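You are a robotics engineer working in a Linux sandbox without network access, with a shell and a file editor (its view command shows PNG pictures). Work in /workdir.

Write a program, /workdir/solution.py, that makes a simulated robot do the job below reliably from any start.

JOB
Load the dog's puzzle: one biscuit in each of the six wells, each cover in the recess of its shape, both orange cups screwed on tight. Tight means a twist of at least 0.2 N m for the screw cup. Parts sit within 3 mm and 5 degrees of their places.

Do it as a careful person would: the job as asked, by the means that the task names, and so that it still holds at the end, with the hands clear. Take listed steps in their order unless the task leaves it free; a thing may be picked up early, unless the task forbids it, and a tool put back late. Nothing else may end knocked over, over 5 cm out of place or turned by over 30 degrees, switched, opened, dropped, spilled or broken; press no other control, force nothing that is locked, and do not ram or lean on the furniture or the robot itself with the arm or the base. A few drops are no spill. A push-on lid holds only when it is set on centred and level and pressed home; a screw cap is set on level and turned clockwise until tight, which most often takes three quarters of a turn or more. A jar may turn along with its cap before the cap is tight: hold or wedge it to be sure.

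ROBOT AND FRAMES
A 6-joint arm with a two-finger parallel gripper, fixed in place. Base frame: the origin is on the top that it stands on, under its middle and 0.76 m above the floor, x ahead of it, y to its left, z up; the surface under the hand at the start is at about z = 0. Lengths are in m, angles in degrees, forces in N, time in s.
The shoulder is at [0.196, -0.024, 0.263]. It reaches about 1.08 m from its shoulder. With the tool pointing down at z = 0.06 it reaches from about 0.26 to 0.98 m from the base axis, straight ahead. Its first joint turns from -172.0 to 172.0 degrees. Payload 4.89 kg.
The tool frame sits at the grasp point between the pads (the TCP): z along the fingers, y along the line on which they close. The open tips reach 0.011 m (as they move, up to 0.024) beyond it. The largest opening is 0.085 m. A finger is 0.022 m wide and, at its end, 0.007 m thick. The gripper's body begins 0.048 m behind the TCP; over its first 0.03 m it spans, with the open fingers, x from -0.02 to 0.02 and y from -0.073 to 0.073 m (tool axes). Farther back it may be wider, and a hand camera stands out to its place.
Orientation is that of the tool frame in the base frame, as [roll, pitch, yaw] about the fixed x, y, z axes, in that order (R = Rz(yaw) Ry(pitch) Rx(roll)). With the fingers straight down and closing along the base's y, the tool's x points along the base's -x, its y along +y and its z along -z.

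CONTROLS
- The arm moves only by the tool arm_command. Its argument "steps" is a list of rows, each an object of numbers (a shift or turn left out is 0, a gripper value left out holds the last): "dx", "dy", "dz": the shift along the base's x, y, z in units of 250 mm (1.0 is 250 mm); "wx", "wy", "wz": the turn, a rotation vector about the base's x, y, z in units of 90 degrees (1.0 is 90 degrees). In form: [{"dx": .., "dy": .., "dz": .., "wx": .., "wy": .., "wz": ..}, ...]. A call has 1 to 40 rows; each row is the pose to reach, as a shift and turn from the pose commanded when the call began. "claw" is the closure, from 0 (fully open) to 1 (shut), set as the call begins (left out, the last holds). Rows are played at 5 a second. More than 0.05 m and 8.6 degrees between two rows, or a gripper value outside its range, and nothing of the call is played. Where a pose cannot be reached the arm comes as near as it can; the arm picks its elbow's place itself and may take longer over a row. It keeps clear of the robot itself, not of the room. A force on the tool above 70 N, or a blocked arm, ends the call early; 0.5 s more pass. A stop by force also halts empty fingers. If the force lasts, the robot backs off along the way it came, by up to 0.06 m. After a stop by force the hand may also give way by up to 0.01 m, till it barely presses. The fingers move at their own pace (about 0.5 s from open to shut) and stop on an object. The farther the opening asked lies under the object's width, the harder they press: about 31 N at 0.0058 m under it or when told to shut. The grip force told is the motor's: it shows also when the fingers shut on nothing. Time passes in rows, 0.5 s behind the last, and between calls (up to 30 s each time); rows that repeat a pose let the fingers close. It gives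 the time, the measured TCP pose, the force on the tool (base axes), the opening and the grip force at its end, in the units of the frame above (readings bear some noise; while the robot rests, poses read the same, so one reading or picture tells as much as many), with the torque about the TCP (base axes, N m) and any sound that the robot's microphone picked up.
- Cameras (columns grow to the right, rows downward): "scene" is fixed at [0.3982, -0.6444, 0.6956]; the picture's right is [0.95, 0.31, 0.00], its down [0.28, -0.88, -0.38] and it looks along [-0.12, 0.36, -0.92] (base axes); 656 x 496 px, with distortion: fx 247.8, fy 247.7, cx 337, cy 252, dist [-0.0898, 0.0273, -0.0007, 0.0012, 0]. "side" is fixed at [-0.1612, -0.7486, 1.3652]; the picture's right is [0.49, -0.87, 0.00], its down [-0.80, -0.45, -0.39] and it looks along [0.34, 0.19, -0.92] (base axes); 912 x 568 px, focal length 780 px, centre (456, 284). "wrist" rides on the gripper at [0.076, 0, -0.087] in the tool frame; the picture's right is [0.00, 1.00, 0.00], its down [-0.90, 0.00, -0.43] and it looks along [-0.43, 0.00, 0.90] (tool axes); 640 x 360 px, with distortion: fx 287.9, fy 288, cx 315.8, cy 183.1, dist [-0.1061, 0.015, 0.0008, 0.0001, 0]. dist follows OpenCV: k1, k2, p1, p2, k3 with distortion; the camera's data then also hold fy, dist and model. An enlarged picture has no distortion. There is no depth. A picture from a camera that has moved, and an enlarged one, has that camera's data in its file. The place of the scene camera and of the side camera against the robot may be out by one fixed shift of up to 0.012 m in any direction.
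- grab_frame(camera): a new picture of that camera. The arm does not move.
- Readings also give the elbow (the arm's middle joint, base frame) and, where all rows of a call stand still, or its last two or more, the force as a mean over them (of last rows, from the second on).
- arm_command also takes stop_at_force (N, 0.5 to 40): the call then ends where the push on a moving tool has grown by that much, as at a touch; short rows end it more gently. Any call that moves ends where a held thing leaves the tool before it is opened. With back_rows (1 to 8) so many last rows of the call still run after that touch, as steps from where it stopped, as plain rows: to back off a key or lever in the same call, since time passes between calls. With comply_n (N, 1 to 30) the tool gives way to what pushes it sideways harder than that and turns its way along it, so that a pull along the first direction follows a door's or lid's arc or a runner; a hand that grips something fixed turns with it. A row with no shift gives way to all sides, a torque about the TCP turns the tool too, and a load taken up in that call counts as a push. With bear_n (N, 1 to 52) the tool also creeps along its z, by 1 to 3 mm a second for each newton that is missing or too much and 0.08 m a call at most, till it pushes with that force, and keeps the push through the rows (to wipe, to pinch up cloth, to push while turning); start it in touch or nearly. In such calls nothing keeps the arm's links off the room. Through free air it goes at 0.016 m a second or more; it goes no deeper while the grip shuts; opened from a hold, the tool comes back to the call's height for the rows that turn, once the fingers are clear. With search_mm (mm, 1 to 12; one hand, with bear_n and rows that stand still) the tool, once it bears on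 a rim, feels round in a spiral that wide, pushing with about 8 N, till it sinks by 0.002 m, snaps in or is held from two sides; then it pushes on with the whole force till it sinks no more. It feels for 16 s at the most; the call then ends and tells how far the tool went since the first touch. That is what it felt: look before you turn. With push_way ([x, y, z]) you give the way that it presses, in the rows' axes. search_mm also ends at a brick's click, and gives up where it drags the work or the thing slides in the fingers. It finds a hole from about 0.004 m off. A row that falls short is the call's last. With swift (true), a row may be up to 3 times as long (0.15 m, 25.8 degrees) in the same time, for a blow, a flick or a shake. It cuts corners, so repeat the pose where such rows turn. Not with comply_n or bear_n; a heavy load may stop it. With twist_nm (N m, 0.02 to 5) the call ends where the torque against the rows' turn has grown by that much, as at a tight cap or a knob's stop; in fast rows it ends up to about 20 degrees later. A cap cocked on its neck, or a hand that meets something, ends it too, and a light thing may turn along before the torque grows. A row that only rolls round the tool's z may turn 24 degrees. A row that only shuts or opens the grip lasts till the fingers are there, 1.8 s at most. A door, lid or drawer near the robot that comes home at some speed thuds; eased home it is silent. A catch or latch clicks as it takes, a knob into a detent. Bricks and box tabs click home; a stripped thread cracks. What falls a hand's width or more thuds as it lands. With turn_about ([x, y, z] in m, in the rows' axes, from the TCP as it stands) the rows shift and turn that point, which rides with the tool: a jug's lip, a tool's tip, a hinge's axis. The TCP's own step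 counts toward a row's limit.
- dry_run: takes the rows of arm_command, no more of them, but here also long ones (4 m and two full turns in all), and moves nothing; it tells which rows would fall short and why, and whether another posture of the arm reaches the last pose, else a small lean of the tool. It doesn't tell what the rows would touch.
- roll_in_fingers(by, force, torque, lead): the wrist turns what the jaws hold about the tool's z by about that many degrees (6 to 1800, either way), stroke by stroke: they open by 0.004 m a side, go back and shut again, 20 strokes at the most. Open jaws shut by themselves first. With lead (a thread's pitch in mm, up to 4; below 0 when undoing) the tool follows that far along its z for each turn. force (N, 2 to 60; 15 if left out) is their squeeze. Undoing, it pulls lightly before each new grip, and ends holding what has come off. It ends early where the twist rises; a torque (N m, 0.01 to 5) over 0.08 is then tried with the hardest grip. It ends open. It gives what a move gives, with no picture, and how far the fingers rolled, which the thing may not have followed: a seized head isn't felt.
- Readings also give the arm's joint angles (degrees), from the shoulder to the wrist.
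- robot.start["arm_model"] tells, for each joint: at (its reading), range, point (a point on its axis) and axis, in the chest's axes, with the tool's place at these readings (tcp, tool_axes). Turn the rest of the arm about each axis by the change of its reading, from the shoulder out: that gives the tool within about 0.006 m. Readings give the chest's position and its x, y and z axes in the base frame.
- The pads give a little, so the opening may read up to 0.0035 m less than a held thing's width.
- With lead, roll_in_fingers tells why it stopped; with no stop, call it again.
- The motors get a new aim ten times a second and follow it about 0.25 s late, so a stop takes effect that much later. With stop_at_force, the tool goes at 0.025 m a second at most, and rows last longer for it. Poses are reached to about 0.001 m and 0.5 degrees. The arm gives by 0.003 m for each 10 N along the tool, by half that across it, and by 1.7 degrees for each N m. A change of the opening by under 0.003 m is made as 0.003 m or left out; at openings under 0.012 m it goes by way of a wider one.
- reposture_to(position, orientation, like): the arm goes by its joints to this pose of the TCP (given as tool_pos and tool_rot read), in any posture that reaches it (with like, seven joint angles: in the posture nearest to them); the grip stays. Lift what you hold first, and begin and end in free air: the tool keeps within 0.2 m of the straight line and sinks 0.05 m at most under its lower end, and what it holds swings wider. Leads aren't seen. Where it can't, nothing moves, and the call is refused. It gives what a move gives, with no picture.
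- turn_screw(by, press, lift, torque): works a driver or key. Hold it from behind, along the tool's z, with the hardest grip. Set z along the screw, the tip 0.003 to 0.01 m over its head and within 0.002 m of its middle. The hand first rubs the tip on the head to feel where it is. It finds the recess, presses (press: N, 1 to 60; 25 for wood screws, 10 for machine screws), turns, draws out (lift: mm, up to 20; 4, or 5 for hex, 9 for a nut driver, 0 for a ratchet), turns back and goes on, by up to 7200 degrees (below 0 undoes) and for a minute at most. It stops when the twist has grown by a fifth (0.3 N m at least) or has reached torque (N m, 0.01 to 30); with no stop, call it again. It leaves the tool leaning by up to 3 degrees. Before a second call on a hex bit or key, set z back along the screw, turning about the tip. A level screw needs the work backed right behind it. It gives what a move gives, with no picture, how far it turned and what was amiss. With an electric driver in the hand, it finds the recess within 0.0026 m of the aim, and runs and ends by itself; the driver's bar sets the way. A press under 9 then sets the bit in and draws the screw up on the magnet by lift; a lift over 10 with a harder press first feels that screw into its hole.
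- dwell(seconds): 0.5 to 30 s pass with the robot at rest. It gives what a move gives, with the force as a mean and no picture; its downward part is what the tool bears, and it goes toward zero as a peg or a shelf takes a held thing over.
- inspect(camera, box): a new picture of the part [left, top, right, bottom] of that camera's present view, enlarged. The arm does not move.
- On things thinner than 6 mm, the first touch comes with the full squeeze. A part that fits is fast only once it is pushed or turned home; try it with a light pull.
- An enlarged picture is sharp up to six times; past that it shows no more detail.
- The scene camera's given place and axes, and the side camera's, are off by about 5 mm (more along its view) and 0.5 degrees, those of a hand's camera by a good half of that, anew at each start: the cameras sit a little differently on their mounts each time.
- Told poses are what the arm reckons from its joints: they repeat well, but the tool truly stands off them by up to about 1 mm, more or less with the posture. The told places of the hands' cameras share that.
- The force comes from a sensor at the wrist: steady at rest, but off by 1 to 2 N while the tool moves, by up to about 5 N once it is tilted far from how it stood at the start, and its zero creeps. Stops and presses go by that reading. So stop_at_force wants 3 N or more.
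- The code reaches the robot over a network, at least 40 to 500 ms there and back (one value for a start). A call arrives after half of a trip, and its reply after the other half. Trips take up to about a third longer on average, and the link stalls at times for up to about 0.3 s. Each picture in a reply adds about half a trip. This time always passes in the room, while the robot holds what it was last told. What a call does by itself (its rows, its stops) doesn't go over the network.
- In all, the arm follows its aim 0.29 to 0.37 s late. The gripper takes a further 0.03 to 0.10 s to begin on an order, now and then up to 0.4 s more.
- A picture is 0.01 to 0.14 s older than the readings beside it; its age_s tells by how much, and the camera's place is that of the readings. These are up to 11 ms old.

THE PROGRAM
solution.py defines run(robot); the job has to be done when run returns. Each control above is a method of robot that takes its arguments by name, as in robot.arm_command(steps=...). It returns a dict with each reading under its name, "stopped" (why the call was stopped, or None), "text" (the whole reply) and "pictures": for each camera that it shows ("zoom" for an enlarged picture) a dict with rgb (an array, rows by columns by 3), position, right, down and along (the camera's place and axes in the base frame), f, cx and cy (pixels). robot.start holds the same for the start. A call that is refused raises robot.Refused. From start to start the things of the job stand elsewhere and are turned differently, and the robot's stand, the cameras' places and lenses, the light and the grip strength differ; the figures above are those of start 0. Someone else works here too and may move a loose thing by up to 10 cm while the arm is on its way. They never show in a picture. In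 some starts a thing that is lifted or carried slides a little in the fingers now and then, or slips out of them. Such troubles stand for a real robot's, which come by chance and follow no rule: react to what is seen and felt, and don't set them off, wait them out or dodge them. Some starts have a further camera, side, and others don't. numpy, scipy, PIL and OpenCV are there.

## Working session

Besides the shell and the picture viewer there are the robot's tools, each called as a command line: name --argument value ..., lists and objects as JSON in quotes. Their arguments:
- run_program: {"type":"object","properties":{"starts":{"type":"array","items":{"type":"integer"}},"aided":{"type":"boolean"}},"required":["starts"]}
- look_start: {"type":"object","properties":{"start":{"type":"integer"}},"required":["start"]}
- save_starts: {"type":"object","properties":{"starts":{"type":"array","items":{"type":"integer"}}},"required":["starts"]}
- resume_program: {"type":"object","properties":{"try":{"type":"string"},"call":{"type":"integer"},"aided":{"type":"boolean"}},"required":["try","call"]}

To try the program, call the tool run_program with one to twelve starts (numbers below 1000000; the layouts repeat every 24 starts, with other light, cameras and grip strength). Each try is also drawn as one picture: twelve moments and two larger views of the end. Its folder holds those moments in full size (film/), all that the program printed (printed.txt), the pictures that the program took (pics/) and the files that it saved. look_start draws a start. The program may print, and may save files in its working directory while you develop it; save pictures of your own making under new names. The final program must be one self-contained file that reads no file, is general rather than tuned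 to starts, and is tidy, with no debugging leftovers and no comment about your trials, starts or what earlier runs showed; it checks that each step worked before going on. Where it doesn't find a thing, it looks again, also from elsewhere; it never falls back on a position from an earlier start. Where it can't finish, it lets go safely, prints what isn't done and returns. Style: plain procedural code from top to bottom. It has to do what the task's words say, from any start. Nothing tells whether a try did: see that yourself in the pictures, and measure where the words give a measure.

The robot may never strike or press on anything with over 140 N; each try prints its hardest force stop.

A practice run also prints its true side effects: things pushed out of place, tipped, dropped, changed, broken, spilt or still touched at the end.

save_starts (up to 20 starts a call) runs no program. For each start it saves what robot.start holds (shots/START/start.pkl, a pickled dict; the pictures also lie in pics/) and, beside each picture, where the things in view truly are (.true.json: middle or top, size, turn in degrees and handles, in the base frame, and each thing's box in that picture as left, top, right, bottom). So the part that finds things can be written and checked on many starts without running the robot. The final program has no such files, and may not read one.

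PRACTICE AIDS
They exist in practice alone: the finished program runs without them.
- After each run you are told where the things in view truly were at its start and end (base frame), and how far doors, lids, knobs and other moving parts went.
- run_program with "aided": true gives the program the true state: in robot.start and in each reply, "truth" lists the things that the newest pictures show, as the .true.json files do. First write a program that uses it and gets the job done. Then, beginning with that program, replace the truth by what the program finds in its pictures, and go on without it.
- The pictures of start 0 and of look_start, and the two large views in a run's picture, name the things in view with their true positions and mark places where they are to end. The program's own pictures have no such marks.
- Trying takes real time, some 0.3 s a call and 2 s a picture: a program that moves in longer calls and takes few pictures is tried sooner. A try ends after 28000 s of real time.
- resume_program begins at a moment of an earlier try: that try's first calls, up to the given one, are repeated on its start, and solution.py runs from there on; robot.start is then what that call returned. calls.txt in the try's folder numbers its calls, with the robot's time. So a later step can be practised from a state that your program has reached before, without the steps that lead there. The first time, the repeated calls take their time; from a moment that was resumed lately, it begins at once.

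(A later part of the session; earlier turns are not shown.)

```bash
cd /workdir; wc runs/013_start33/log.txt; sed -n 1,112p runs/013_start33/log.txt | cut -c1-210
```

```text
  8025  65947 538973 runs/013_start33/log.txt
 [0s #0] find_scene
  search puzzle sketch (v3,v5,v7,v9) (<514.5 -350.8 0.0 y0.9 t0.0>,0.7139)
  search puzzle (v3,v5,v7,v9) (<517.5 -350.6 0.0 y-0.0 t0.0>,0.5381)
  search puzzle (v3,v5,v7,v9) (<517.5 -350.7 0.0 y-179.9 t0.0>,0.09696)
  refine puzzle (<518.1 -351.1 0.0 y0.0 t0.0>,0.9786)
  search card (v3,v5,v7,v9) (<463.2 -228.2 0.0 y0.2 t60.5>,0.7841)
  refine card (<463.8 -227.9 0.0 y0.3 t60.5>,0.8205)
 [18s #9] make_room
  [18s #9] survey [ 848.1 -349.1    0. ] 0.36
   look_at True [-34.2   0.8   0.3 -14.8   2.7 170. ]
   search small board (v12) (<802.7 -420.2 0.0 y5.8 t0.0>,0.2064)
   search large board (v12) (<823.4 -352.2 0.0 y-0.2 t0.0>,0.269)
   refine large board (<822.7 -353.3 0.0 y-0.1 t0.0>,0.6383)
   search plate (v12) (<874.7 -57.8 0.0 y-7.9 t0.0>,0.3548)
   refine plate (<874.6 -57.9 0.0 y-7.9 t0.0>,0.5946)
    search hexagon (v12) (<922.8 -300.3 10.0 y59.5 t0.0>,0.8007)
    search hexagon (v12) (<923.8 -300.7 10.0 y59.3 t3.8>,0.8033)
    search hexagon (v12) (<723.6 -300.2 10.0 y12.7 t0.0>,0.5633)
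    search hexagon (v12) (<723.7 -299.7 10.0 y7.3 t2.0>,0.5671)
    search hexagon (v12) (<980.8 -59.8 10.0 y143.2 t0.0>,0.1371)
    search hexagon (v12) (<981.2 -55.3 10.3 y143.6 t26.8>,0.1514)
    search hexagon (v12) (<768.6 -441.1 10.0 y48.1 t0.0>,0.1607)
    search hexagon (v12) (<767.8 -442.4 10.1 y47.9 t4.9>,0.1665)
    search cup (v12) (<824.1 -301.4 10.0 y150.1 t0.0>,0.7989)
    search cup (v12) (<822.9 -299.5 10.2 y150.3 t5.9>,0.8037)
    search cup (v12) (<724.9 -403.4 10.0 y30.4 t0.0>,0.8045)
    search cup (v12) (<721.7 -402.7 10.2 y29.9 t9.1>,0.8113)
    search cup (v12) (<824.0 -401.9 10.0 y150.2 t0.0>,0.5871)
    search cup (v12) (<822.8 -403.5 10.2 y148.9 t5.4>,0.6115)
    search cup (v12) (<715.0 -217.8 0.0 y122.4 t0.0>,0.1725)
    search cup (v12) (<713.6 -214.7 0.9 y104.7 t17.6>,0.1949)
    search square (v12) (<713.1 -492.6 0.0 y99.6 t0.0>,0.7762)
    search square (v12) (<713.2 -492.8 0.0 y99.1 t0.8>,0.7762)
    search square (v12) (<706.7 -356.3 10.0 y83.4 t0.0>,0.1545)
    search square (v12) (<706.8 -354.0 10.3 y80.6 t20.5>,0.1788)
    search square (v12) (<690.2 -254.5 10.0 y131.3 t0.0>,0.1886)
    search square (v12) (<689.7 -253.6 10.1 y122.9 t12.4>,0.213)
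    search square (v12) (<762.8 -345.5 10.0 y117.5 t0.0>,0.09357)
    search pentagon (v12) (<724.5 -300.7 10.0 y-0.3 t0.0>,0.7763)
    search pentagon (v12) (<724.5 -300.7 10.0 y-0.3 t0.0>,0.7763)
    search pentagon (v12) (<922.7 -300.1 10.0 y82.5 t0.0>,0.6197)
    search pentagon (v12) (<922.9 -300.6 10.0 y84.2 t2.1>,0.6275)
    search pentagon (v12) (<824.4 -404.0 10.0 y58.8 t0.0>,0.324)
    search pentagon (v12) (<823.5 -403.6 10.0 y60.5 t2.8>,0.3287)
    search pentagon (v12) (<978.9 -62.5 10.0 y156.4 t0.0>,0.1127)
    search pentagon (v12) (<979.4 -64.0 10.3 y156.5 t28.9>,0.1185)
    search biscuit (v12) (<695.3 -500.7 0.0 y92.3 t0.0>,0.1975)
    search biscuit (v12) (<700.2 -499.8 1.6 y99.8 t29.0>,0.2157)
    search biscuit (v12) (<744.0 -309.3 10.0 y83.0 t0.0>,0.2303)
    search biscuit (v12) (<740.7 -308.4 10.4 y82.8 t15.7>,0.2448)
    search biscuit (v12) (<705.6 -308.3 10.0 y127.3 t0.0>,0.2246)
    search biscuit (v12) (<710.5 -308.1 11.6 y123.1 t22.6>,0.265)
    search biscuit (v12) (<735.6 -287.3 10.0 y142.8 t0.0>,0.2339)
    search biscuit (v12) (<730.7 -290.4 11.6 y145.5 t27.2>,0.2588)
    search biscuit (v12) (<735.4 -287.4 10.0 y142.4 t0.0>,0.2328)
    search biscuit (v12) (<730.8 -289.6 10.4 y144.7 t24.3>,0.2579)
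    search biscuit (v12) (<713.6 -286.6 10.0 y22.9 t0.0>,0.2113)
    search biscuit (v12) (<712.6 -283.6 10.4 y20.2 t14.6>,0.2226)
    search biscuit (v12) (<832.5 -389.3 10.0 y163.9 t0.0>,0.1585)
    search biscuit (v12) (<839.7 -393.1 13.1 y157.7 t45.1>,0.2046)
    search biscuit (v12) (<833.6 -408.8 10.0 y49.4 t0.0>,0.156)
    search biscuit (v12) (<839.5 -423.3 13.1 y37.9 t53.6>,0.1733)
    search biscuit (v12) (<806.6 -402.5 10.0 y70.6 t0.0>,0.1649)
    search biscuit (v12) (<815.1 -401.8 13.1 y75.1 t39.6>,0.2087)
    search biscuit (v12) (<812.6 -154.3 10.0 y155.9 t0.0>,0.1852)
    search biscuit (v12) (<817.1 -148.8 13.1 y151.7 t37.4>,0.1947)
    search biscuit (v12) (<807.7 -399.0 10.0 y59.3 t0.0>,0.1806)
    search biscuit (v12) (<813.6 -394.1 11.6 y63.7 t33.3>,0.205)
    search biscuit (v12) (<863.0 -169.9 10.0 y171.6 t0.0>,0.1394)
    search biscuit (v12) (<872.4 -165.0 13.1 y159.6 t41.8>,0.1502)
    search biscuit (v12) (<871.3 -174.6 10.0 y159.6 t0.0>,0.1417)
    search biscuit (v12) (<872.7 -168.9 11.6 y156.7 t32.1>,0.1536)
    search biscuit (v12) (<892.2 -170.4 10.0 y7.1 t0.0>,0.1463)
    search biscuit (v12) (<890.4 -159.9 13.1 y15.8 t58.7>,0.1537)
    search biscuit (v12) (<930.5 -162.7 10.0 y12.4 t0.0>,0.1475)
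    search biscuit (v12) (<927.5 -158.7 11.6 y14.6 t24.0>,0.1496)
    search biscuit (v12) (<908.7 -308.5 10.0 y108.5 t0.0>,0.1635)
    search biscuit (v12) (<902.2 -308.9 11.6 y98.3 t32.6>,0.2149)
    search biscuit (v12) (<922.3 -281.8 10.0 y11.4 t0.0>,0.201)
    search biscuit (v12) (<920.3 -276.8 11.6 y13.8 t27.8>,0.2612)
    search biscuit (v12) (<932.4 -305.9 10.0 y35.8 t0.0>,0.1699)
    search biscuit (v12) (<930.9 -299.5 11.6 y31.2 t36.4>,0.1838)
    search biscuit (v12) (<727.0 -393.8 10.0 y170.4 t0.0>,0.1931)
    search biscuit (v12) (<719.6 -396.6 13.1 y163.5 t42.2>,0.1996)
    search biscuit (v12) (<817.7 -309.7 10.0 y145.9 t0.0>,0.2003)
    search biscuit (v12) (<813.5 -314.0 11.6 y139.2 t26.3>,0.2147)
    search biscuit (v12) (<671.0 -188.8 0.0 y90.1 t0.0>,0.3493)
    search biscuit (v12) (<668.8 -181.9 0.4 y90.4 t8.1>,0.3839)
    search biscuit (v12) (<707.6 -405.9 10.0 y85.5 t0.0>,0.2021)
    search biscuit (v12) (<699.4 -402.7 13.1 y89.6 t45.6>,0.2241)
    search biscuit (v12) (<726.9 -416.6 10.0 y28.8 t0.0>,0.205)
    search biscuit (v12) (<728.4 -422.1 11.6 y20.0 t27.9>,0.2345)
    search biscuit (v12) (<660.8 -309.7 36.0 y81.4 t0.0>,0.2111)
    search biscuit (v12) (<650.4 -314.0 39.1 y89.8 t52.7>,0.2478)
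    search round (v12) (<824.1 -403.5 10.0 y168.3 t0.0>,0.7735)
    search round (v12) (<822.7 -406.5 10.1 y164.7 t9.5>,0.7937)
    search round (v12) (<823.1 -299.0 10.0 y151.7 t0.0>,0.5067)
    search round (v12) (<824.6 -299.7 10.1 y151.2 t13.2>,0.6108)
    search round (v12) (<722.4 -404.1 10.0 y39.7 t0.0>,0.4819)
    search round (v12) (<722.8 -405.0 10.1 y45.4 t13.7>,0.4844)
    search round (v12) (<724.7 -301.1 10.0 y167.4 t0.0>,0.6568)
    search round (v12) (<724.7 -301.1 10.0 y167.4 t0.0>,0.6568)
   note_parts cup(722,-403 0.81) cup(823,-299 0.80) hex(924,-301 0.80) rou(823,-406 0.79) pen(725,-301 0.78) squ(713,-493 0.78)
   -> survey True
  look_at True [-53.    0.4   0.4   8.1  12.6  56.9]
  search card (v15) (<464.5 -226.0 0.0 y0.4 t60.5>,0.5945)
  refine card (<463.6 -226.8 0.0 y0.2 t60.5>,0.6809)
  [40s #15] slide_card <518.6 -222.6 -0.0 y0.2 t0.0>
   look_at True [-52.9   0.4   0.4   8.1  12.6  56.8]
   search card (v18) (<465.0 -225.6 0.0 y0.4 t60.5>,0.5905)
   refine card (<463.7 -226.6 0.0 y0.2 t60.5>,0.6809)
   feel_to False goal <463.3 -76.3 262.5 y-179.8 t29.5> at <463.3 -76.3 262.5 y-179.8 t29.5> F [0.3, 2.1, -1.3]
```

```bash
cd /workdir; wc -l src/*; cat build.sh
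```

```text
  166 src/a_geometry.py
  249 src/b_motion.py
   80 src/c_camera.py
  215 src/d_fit.py
  244 src/e_find.py
  136 src/f_grasp.py
  225 src/g_job.py
   65 src/z_debug.py
 1380 total
#!/bin/sh
# ./build.sh [final]
cd /workdir; cat src/[a-y]_*.py > solution.py
[ "$1" = final ] || cat src/z_debug.py >> solution.py
python -m pyflakes solution.py 2>/dev/null; python -m py_compile solution.py
```

```bash
cd /workdir; cat src/a_geometry.py src/b_motion.py
```

```text
"""Loads the dog's puzzle: a biscuit in each well, four covers in their recesses, two cups screwed on.

Poses are 4 x 4 matrices in the base frame; a thing's pose is that of the middle of its underside.
Lengths are in metres and angles in degrees.
"""
from itertools import product
from types import SimpleNamespace

import cv2
import numpy as np
from scipy.optimize import least_squares
from scipy.spatial.transform import Rotation

# What is known about the robot and the things on the table; filled in by run().
W = SimpleNamespace()

# ---------------------------------------------------------------- measures of the things

PUZZLE_TOP, NECK_TOP, LEDGE, WELL_FLOOR, WELL_RADIUS = 0.036, 0.048, 0.029, 0.009, 0.023
BOARD_TOP, BOARD_SIZES = 0.010, {"small board": (0.25, 0.20), "large board": (0.30, 0.21)}
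PLATE_TOP, PLATE_RADIUS = 0.026, 0.13
WELLS = {"square": (-0.088, 0.045), "pentagon": (0.088, 0.045), "round": (-0.088, -0.045),
         "hexagon": (0.088, -0.045), "far neck": (0.0, 0.045), "near neck": (0.0, -0.045)}
NECKS = ("far neck", "near neck")
# Number of sides (0: a circle), apothem of the cover, apothem of the outline painted round its recess.
COVERS = {"square": (4, 0.0280, 0.0325), "pentagon": (5, 0.0280, 0.0325),
          "round": (0, 0.0300, 0.0346), "hexagon": (6, 0.0285, 0.0330)}
COVER_TOP, KNOB_TOP, KNOB_RADIUS = 0.009, 0.031, 0.0095
CUP_TOP, CUP_RADIUS, CUP_PITCH = 0.023, 0.0295, 0.004
BISCUIT_TOP, LOBE_AT, LOBE_RADIUS, WAIST = 0.012, (0.0145, 0.005), 0.00575, 0.0065
# The instruction card leans back from its front edge: half width, lean, height, depth of its foot.
CARD_HALF, CARD_LEAN, CARD_TOP, CARD_FOOT = 0.21, 0.150, 0.265, 0.193


class Failed(Exception):
    """A step could not be done."""


# ---------------------------------------------------------------- poses and solids

def shift(x=0.0, y=0.0, z=0.0):
    pose = np.eye(4)
    pose[:3, 3] = x, y, z
    return pose


def turn(x=0.0, y=0.0, z=0.0):
    """The pose turned by this rotation vector."""
    pose = np.eye(4)
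    pose[:3, :3] = cv2.Rodrigues(np.radians([x, y, z]))[0]
    return pose


def inverse(pose):
    return np.linalg.inv(pose)


def apply(pose, points):
    return np.asarray(points) @ pose[:3, :3].T + pose[:3, 3]


def unit(vectors):
    return vectors / (np.linalg.norm(vectors, axis=-1, keepdims=True) + 1e-12)


def turn_between(a, b):
    """The rotation vector, in the base's axes, that takes pose a's axes to pose b's."""
    return Rotation.from_matrix(b[:3, :3] @ a[:3, :3].T).as_rotvec(degrees=True)


def angle_between(a, b):
    return np.linalg.norm(turn_between(a, b))


def distance(a, b):
    return np.linalg.norm(a[:3, 3] - b[:3, 3])


def tilt_of(pose):
    return np.degrees(np.arccos(np.clip(pose[2, 2], -1, 1)))


def levelled(pose):
    """The pose turned the shortest way till its z points straight up."""
    axis = unit(np.cross(pose[:3, 2], [0, 0, 1]) + [1e-9, 0, 0])
    level = turn(*(axis * tilt_of(pose))) @ pose
    level[:3, 3] = pose[:3, 3]
    return level


def side_normals(sides):
    """Outward normals of a regular polygon with one side facing -y."""
    angles = np.radians(np.arange(sides) * 360 / sides - 90)
    return np.c_[np.cos(angles), np.sin(angles), np.zeros(sides)]


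def prism(sides, apothem, bottom, top, at=(0.0, 0.0)):
    """A convex solid as rows (normal, offset): inside, normal . point + offset is below 0 for all rows."""
    normals = side_normals(sides or 16)
    walls = np.c_[normals, -apothem - normals[:, :2] @ at]
    return np.vstack([walls, [0, 0, 1, -top], [0, 0, -1, bottom]])


def box(left, right, front, back, bottom, top):
    return np.c_[np.vstack([-np.eye(3), np.eye(3)]), [left, front, bottom, -right, -back, -top]]


def slab(size, top, corner):
    """A board with cut corners."""
    half = np.array(size) / 2
    reach = half.sum() * 0.7071 - 0.4142 * corner
    cuts = [[0.7071 * sx, 0.7071 * sy, 0, -reach] for sx, sy in product((-1, 1), repeat=2)]
    return np.vstack([box(-half[0], half[0], -half[1], half[1], -1, top), cuts])


def placed(pose, solids):
    back = inverse(pose)
    return [solid @ back for solid in solids]


def gap_to(solid, points):
    """A lower bound of each point's distance from the solid; negative inside."""
    return (points @ solid[:, :3].T + solid[:, 3]).max(axis=-1)


def hidden(points, eye, solids, grow=0.0):
    """Which points have one of the solids between themselves and the eye."""
    covered = np.zeros(len(points), bool)
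    for solid in solids:
        start = points @ solid[:, :3].T + solid[:, 3] - grow
        rate = (eye @ solid[:, :3].T + solid[:, 3] - grow) - start
        crossing = -start / np.where(abs(rate) < 1e-12, 1e-12, rate)
        enter = np.where(rate < 0, crossing, 0).max(axis=1)
        leave = np.where(rate >= 0, crossing, 1).min(axis=1)
        covered |= np.maximum(enter, 0) < np.minimum(leave, 1)
    return covered


def part_solids(kind):
    if kind == "cup":
        return [prism(0, CUP_RADIUS, 0, CUP_TOP - 0.002)]
    if kind == "biscuit":
        lobes = [prism(0, LOBE_RADIUS - 0.0001, 0, BISCUIT_TOP, (sx * LOBE_AT[0], sy * LOBE_AT[1]))
                 for sx, sy in product((-1, 1), repeat=2)]
        return lobes + [box(-LOBE_AT[0], LOBE_AT[0], -WAIST, WAIST, 0, BISCUIT_TOP)]
    sides, apothem, _ = COVERS[kind]
    return [prism(sides, apothem - 0.0004 * (not sides), 0, COVER_TOP), prism(0, 0.0092, 0, KNOB_TOP - 0.001)]


def prop_solid(name):
    return prism(0, PLATE_RADIUS, -1, PLATE_TOP) if name == "plate" else slab(BOARD_SIZES[name], BOARD_TOP, 0.018)


def puzzle_solids():
    necks = [prism(0, 0.0265, 0, NECK_TOP, WELLS[name]) for name in NECKS]
    return [slab((0.28, 0.195), PUZZLE_TOP, 0.022)] + necks


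def card_solid():
    """The wedge that the card and its foot fill; its pose is that of the middle of its front edge."""
    front = unit(np.array([0, -CARD_TOP, CARD_LEAN]))
    back = unit(np.array([0, CARD_TOP, CARD_FOOT - CARD_LEAN]))
    return np.vstack([box(-CARD_HALF, CARD_HALF, -0.002, CARD_FOOT, -1, CARD_TOP),
                      [*front, -0.002], [*back, -back[1] * CARD_FOOT]])


# ---------------------------------------------------------------- the arm and the hand

POINTING_DOWN = np.diag([-1.0, 1.0, -1.0])
FULL_OPENING = 0.085
CAMERA_AT = np.array([0.076, 0.0, -0.087])
STAND = [box(-0.115, 0.155, -0.215, 0.13, -1, 0.1), prism(0, 0.03, 0, 1.5, (-0.08, -0.175))]


def arm_measures(start):
    """Link lengths and offsets of the arm, from the model that the robot gives."""
    model = start["arm_model"]
    points = np.array(model["point"]) + start["chest position"]
    tcp = np.array(model["tcp"]) + start["chest position"]
    left, along = np.array(model["axis"][1]), np.array(model["tool_axes"][2])
    side = (points - points[0]) @ left
    in_plane = points - np.outer(side, left)
    tool = (tcp - points[5]) @ along
    return SimpleNamespace(
        axis=points[0], shoulder_side=side[1], wrist_side=side[5], tool=tool,
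        upper=np.linalg.norm(in_plane[3] - in_plane[1]), fore=np.linalg.norm(in_plane[4] - in_plane[3]),
        wrist=np.linalg.norm(tcp - tool * along - points[5]))


def posture_of(pose):
    """First joint, reach and height of the TCP, the tool's two leans, and the last joint."""
    wrist = pose[:3, 3] - W.arm.tool * pose[:3, 2] - W.arm.axis
    aside = np.arcsin(min(1.0, W.arm.wrist_side / np.hypot(wrist[0], wrist[1])))
    swing = np.degrees(np.arctan2(wrist[1], wrist[0]) - aside)
    back = turn(z=-swing)[:3, :3]
    lean = back @ pose[:3, :3] @ POINTING_DOWN
    pitch, roll, spin = np.degrees([np.arctan2(lean[0, 2], lean[2, 2]), -np.arcsin(lean[1, 2]),
                                    np.arctan2(lean[1, 0], lean[1, 1])])
    return np.array([swing, (back @ (pose[:3, 3] - W.arm.axis))[0], pose[2, 3], pitch, roll, -spin])


def pose_of(posture):
    swing, reach, height, pitch, roll, spin = posture
    pose = turn(y=pitch) @ turn(x=roll) @ turn(z=-spin)
    pose[:3, :3] = pose[:3, :3] @ POINTING_DOWN
    pose[:3, 3] = reach, W.arm.wrist_side + W.arm.tool * pose[1, 2], height
    return shift(W.arm.axis[0], W.arm.axis[1]) @ turn(z=swing) @ pose


def arm_spheres(pose):
    """Rows (x, y, z, radius) that fill the upper arm and the forearm, or None where the pose is out of reach."""
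    arm = W.arm
    swing, _, _, pitch, roll, spin = posture_of(pose)
    frame = shift(*arm.axis) @ turn(z=swing)
    hub = apply(inverse(frame), pose[:3, 3] - arm.tool * pose[:3, 2])
    bend = hub - arm.wrist * turn(y=pitch)[:3, 0]
    span = np.hypot(bend[0], bend[2])
    folded = (span ** 2 - arm.upper ** 2 - arm.fore ** 2) / (2 * arm.upper * arm.fore)
    if not (-0.93 < folded < 0.975 and bend[0] > 0.03 and abs(spin) < 171 and abs(roll) < 65):
        return None
    rise = np.arctan2(bend[2], bend[0]) + np.arccos((span ** 2 + arm.upper ** 2 - arm.fore ** 2)
                                                    / (2 * span * arm.upper))
    elbow = arm.upper * np.array([np.cos(rise), 0, np.sin(rise)])
    left = np.array([0, arm.shoulder_side, 0])
    links = [([*(0.6 * left), 0.083], [*(1.1 * left), 0.083], 4),
             ([*left, 0.07], [*(elbow + left), 0.07], 14),
             ([*elbow, 0.046], [bend[0], 0.005, bend[2], 0.046], 14),
             ([bend[0], -0.02, bend[2], 0.052], [*bend, 0.052], 6),
             ([*bend, 0.052], [*hub, 0.052], 4)]
    spheres = np.vstack([np.linspace(*link) for link in links])
    spheres[:, :3] = apply(frame, spheres[:, :3])
    return spheres[:18], spheres[18:]


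def tip_reach(opening):
    """How far the finger tips stand out beyond the TCP; they swing on an arc as they close."""
    return np.sqrt(0.0575 ** 2 - (opening / 2 - 0.0055) ** 2) - 0.033


def hand_spheres(opening):
    """Rows (x, y, z, radius) on the fingers and in the gripper's body, in the tool frame."""
    tip = tip_reach(opening)
    rows = [(x * (0.011 + 0.06 * up), side * (opening / 2 + out * (0.007 + 0.47 * up)), tip - up, 0.001 + 0.08 * up)
            for side, x, out, up in product((-1, 1), (-1, -0.5, 0, 0.5, 1), (0, 1),
                                            (0, 0.005, 0.011, 0.02, 0.03, 0.04, 0.05))]
    knuckle = max(opening / 2 + 0.012, 0.042)
    rows += [(0, side * knuckle, z, 0.026) for side, z in product((-1, 0, 1), (tip - 0.068, -0.075))]
    rows += [(0, 0, -z, 0.052) for z in (0.10, 0.13, 0.16, 0.19, 0.22, 0.26)]
    rows += [(0.082, 0, -0.10, 0.034), (0.055, 0, -0.11, 0.02), (-0.045, 0, -0.12, 0.035)]
    return np.array(rows)


def hand_solids(opening):
    """The fingers and their links as the hand camera sees them, in the tool frame."""
    tip, half = tip_reach(opening), opening / 2
    finger = np.vstack([box(-0.0125, 0.0125, half, 1, tip - 0.06, tip),
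                        [0, 0.905, 0.425, -0.905 * (half + 0.008) - 0.425 * tip]])
    link = box(-0.02, 0.02, half + 0.002, max(half + 0.033, 0.064), -0.1, tip - 0.036)
    mirror = [1, -1, 1, 1]
    return [finger, link, finger * mirror, link * mirror, box(-0.02, 0.02, -0.06, 0.06, -0.1, -0.03)]


def card_solids():
    return [] if W.card is None else placed(W.card, [card_solid()])


def fixed_solids():
    """The table, the stand, the card with what stands behind it, the boards and the plate."""
    solids = [np.array([[0, 0, 1, 0]])] + STAND + card_solids()
    if W.card is not None:
        solids += placed(W.card, [box(-0.25, 0.32, CARD_FOOT, 0.45, -1, 0.19)])
    for name, pose in W.props.items():
        solids += placed(pose, [prop_solid(name)])
    return solids


def obstacles(but=None):
    solids = fixed_solids()
    if W.puzzle is not None:
        solids += placed(W.puzzle, puzzle_solids())
    for part in W.parts:
        if part is not but and part is not W.held and part.score > 0.35:
            solids += placed(part.pose, part_solids(part.kind))
    return solids


def clearance(pose, spheres, solids):
    """The least gap between the solids and the arm with these tool-frame spheres; -1 if out of reach."""
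    arm = arm_spheres(pose)
    if arm is None:
        return -1.0
    upper, fore = arm
    points, radii = np.vstack([apply(pose, spheres[:, :3]), fore[:, :3]]), np.r_[spheres[:, 3], fore[:, 3]]
    gaps = [(gap_to(solid, points) - radii).min() for solid in solids]
    return min(gaps + [(gap_to(solid, upper[:, :3]) - upper[:, 3]).min() + 0.01 for solid in card_solids()])


def moving_spheres(opening):
    """The hand together with what it holds."""
    spheres = hand_spheres(opening)
    if W.held is None:
        return spheres
    rim = apply(W.grip, EDGES[W.held.kind][::3, :3])
    return np.vstack([spheres, np.c_[rim, np.full(len(rim), 0.001)]])


# ---------------------------------------------------------------- moving

def note(reply, aim=None):
    """Keeps a reply's readings. Where the tool has reached its aim, the aim is truer than the noisy reading."""
    W.reply, W.opening = reply, reply["opening"]
    W.reading = shift(*reply["tool_pos"])
    W.reading[:3, :3] = Rotation.from_euler("xyz", reply["tool_rot"], degrees=True).as_matrix()
    arrived = aim is not None and not reply["stopped"] and distance(aim, W.reading) < 0.002
    W.tool = aim if arrived and angle_between(aim, W.reading) < 0.7 else W.reading
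    if W.held is not None and W.opening < W.held_width - 0.004:
        lose_part()


def lose_part():
    W.parts.remove(W.held)
    kind, W.held, W.lost_at = W.held.kind, None, (W.tool @ W.grip)[:3, 3] * [1, 1, 0]
    raise Failed(f"the {kind} slipped out of the fingers")


def rows_through(poses):
    return [dict(zip(("dx", "dy", "dz", "wx", "wy", "wz"),
                     np.r_[(pose[:3, 3] - W.tool[:3, 3]) / 0.25, turn_between(W.tool, pose) / 90].tolist()))
            for pose in poses]


def line(start, goal, step=0.03, degrees=7.0):
    """Poses along the straight way from start (left out) to goal."""
    spin = turn_between(start, goal)
    count = int(max(1, np.ceil(distance(start, goal) / step), np.ceil(np.linalg.norm(spin) / degrees)))
    poses = []
    for share in np.arange(1, count + 1) / count:
        pose = turn(*(share * spin)) @ start
        pose[:3, 3] = start[:3, 3] + share * (goal[:3, 3] - start[:3, 3])
        poses.append(pose)
    return poses


def sweep(start, goal):
    """Poses from one posture (left out) to another, with the arm swinging about its first joint."""
    change = abs(goal - start)
    length = np.radians(change[0]) * max(start[1], goal[1]) + np.hypot(change[1], change[2]) + 0.004 * change[4]
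    spin = abs(goal[0] - start[0] - goal[5] + start[5]) + change[3] + change[4]
    count = int(max(1, np.ceil(length / 0.035), np.ceil(spin / 7)))
    return [pose_of(start + (goal - start) * (index + 1) / count) for index in range(count)]


def claw_for(opening):
    return float(np.clip(1 - opening / FULL_OPENING, 0, 1))


def follow(poses, **options):
    """Plays the poses and lets the arm settle; tells whether it was not stopped on the way."""
    poses = list(poses) + [poses[-1]] * 2
    for first in range(0, len(poses), 36):
        batch = poses[first:first + 36]
        note(W.robot.arm_command(steps=rows_through(batch), **options), batch[-1])
        if W.reply["stopped"] or "out of reach" in W.reply["text"]:
            return False
    return True


def set_opening(opening):
    note(W.robot.arm_command(steps=[{}] * 5, claw=claw_for(opening)), W.tool)


def rise(height):
    follow(line(W.tool, shift(z=height) @ W.tool, 0.015))


def feel_to(goal, force=5.0):
    """Creeps to the goal; tells whether something was touched on the way."""
    return not follow(line(W.tool, goal, 0.004, 2.0), stop_at_force=force)


def plan_route(goal, opening, but=None):
    """A clear way to the goal, as low as it can be, or None."""
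    spheres, solids = moving_spheres(opening), obstacles(but)
    if clearance(goal, spheres, solids) < 0:
        return None
    start, end = posture_of(W.tool), posture_of(goal)
    least = min(0.004, clearance(W.tool, spheres, solids) - 0.001, clearance(goal, spheres, solids) - 0.001)
    routes = [[start, end]] if distance(W.tool, goal) < 0.03 or min(start[2], end[2]) > 0.09 else []
    for height in (0.09, 0.11, 0.15, 0.22, 0.30, 0.38):
        up, over = start.copy(), end.copy()
        up[2], over[2] = max(height, start[2]), max(height, end[2])
        turned, unturned = np.r_[up[:3], over[3:]], np.r_[over[:3], up[3:]]
        routes += [[start, up, over, end], [start, up, turned, over, end], [start, up, unturned, over, end]]
    for route in routes:
        poses = [pose for a, b in zip(route, route[1:]) if abs(a - b).max() > 1e-6 for pose in sweep(a, b)]
        if all(clearance(pose, spheres, solids) > least for pose in poses):
            return poses or [goal]
    return None


def robot_accepts(poses):
    """Asks the robot whether it can pass through these poses."""
    chosen = poses[::-(len(poses) // 30 + 1)][::-1]
    return "would fall short" not in W.robot.dry_run(steps=rows_through(chosen))["text"]


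def travel(goal, opening=None, but=None, then=()):
    """Goes to the goal by a clear way, if there is one and the poses in `then` can be reached from it."""
    route = plan_route(goal, W.opening if opening is None else opening, but)
    if route is None or not robot_accepts(route + list(then)):
        return False
    follow(route, **({} if opening is None else {"claw": claw_for(opening)}))
    return distance(W.tool, goal) < 0.005
```

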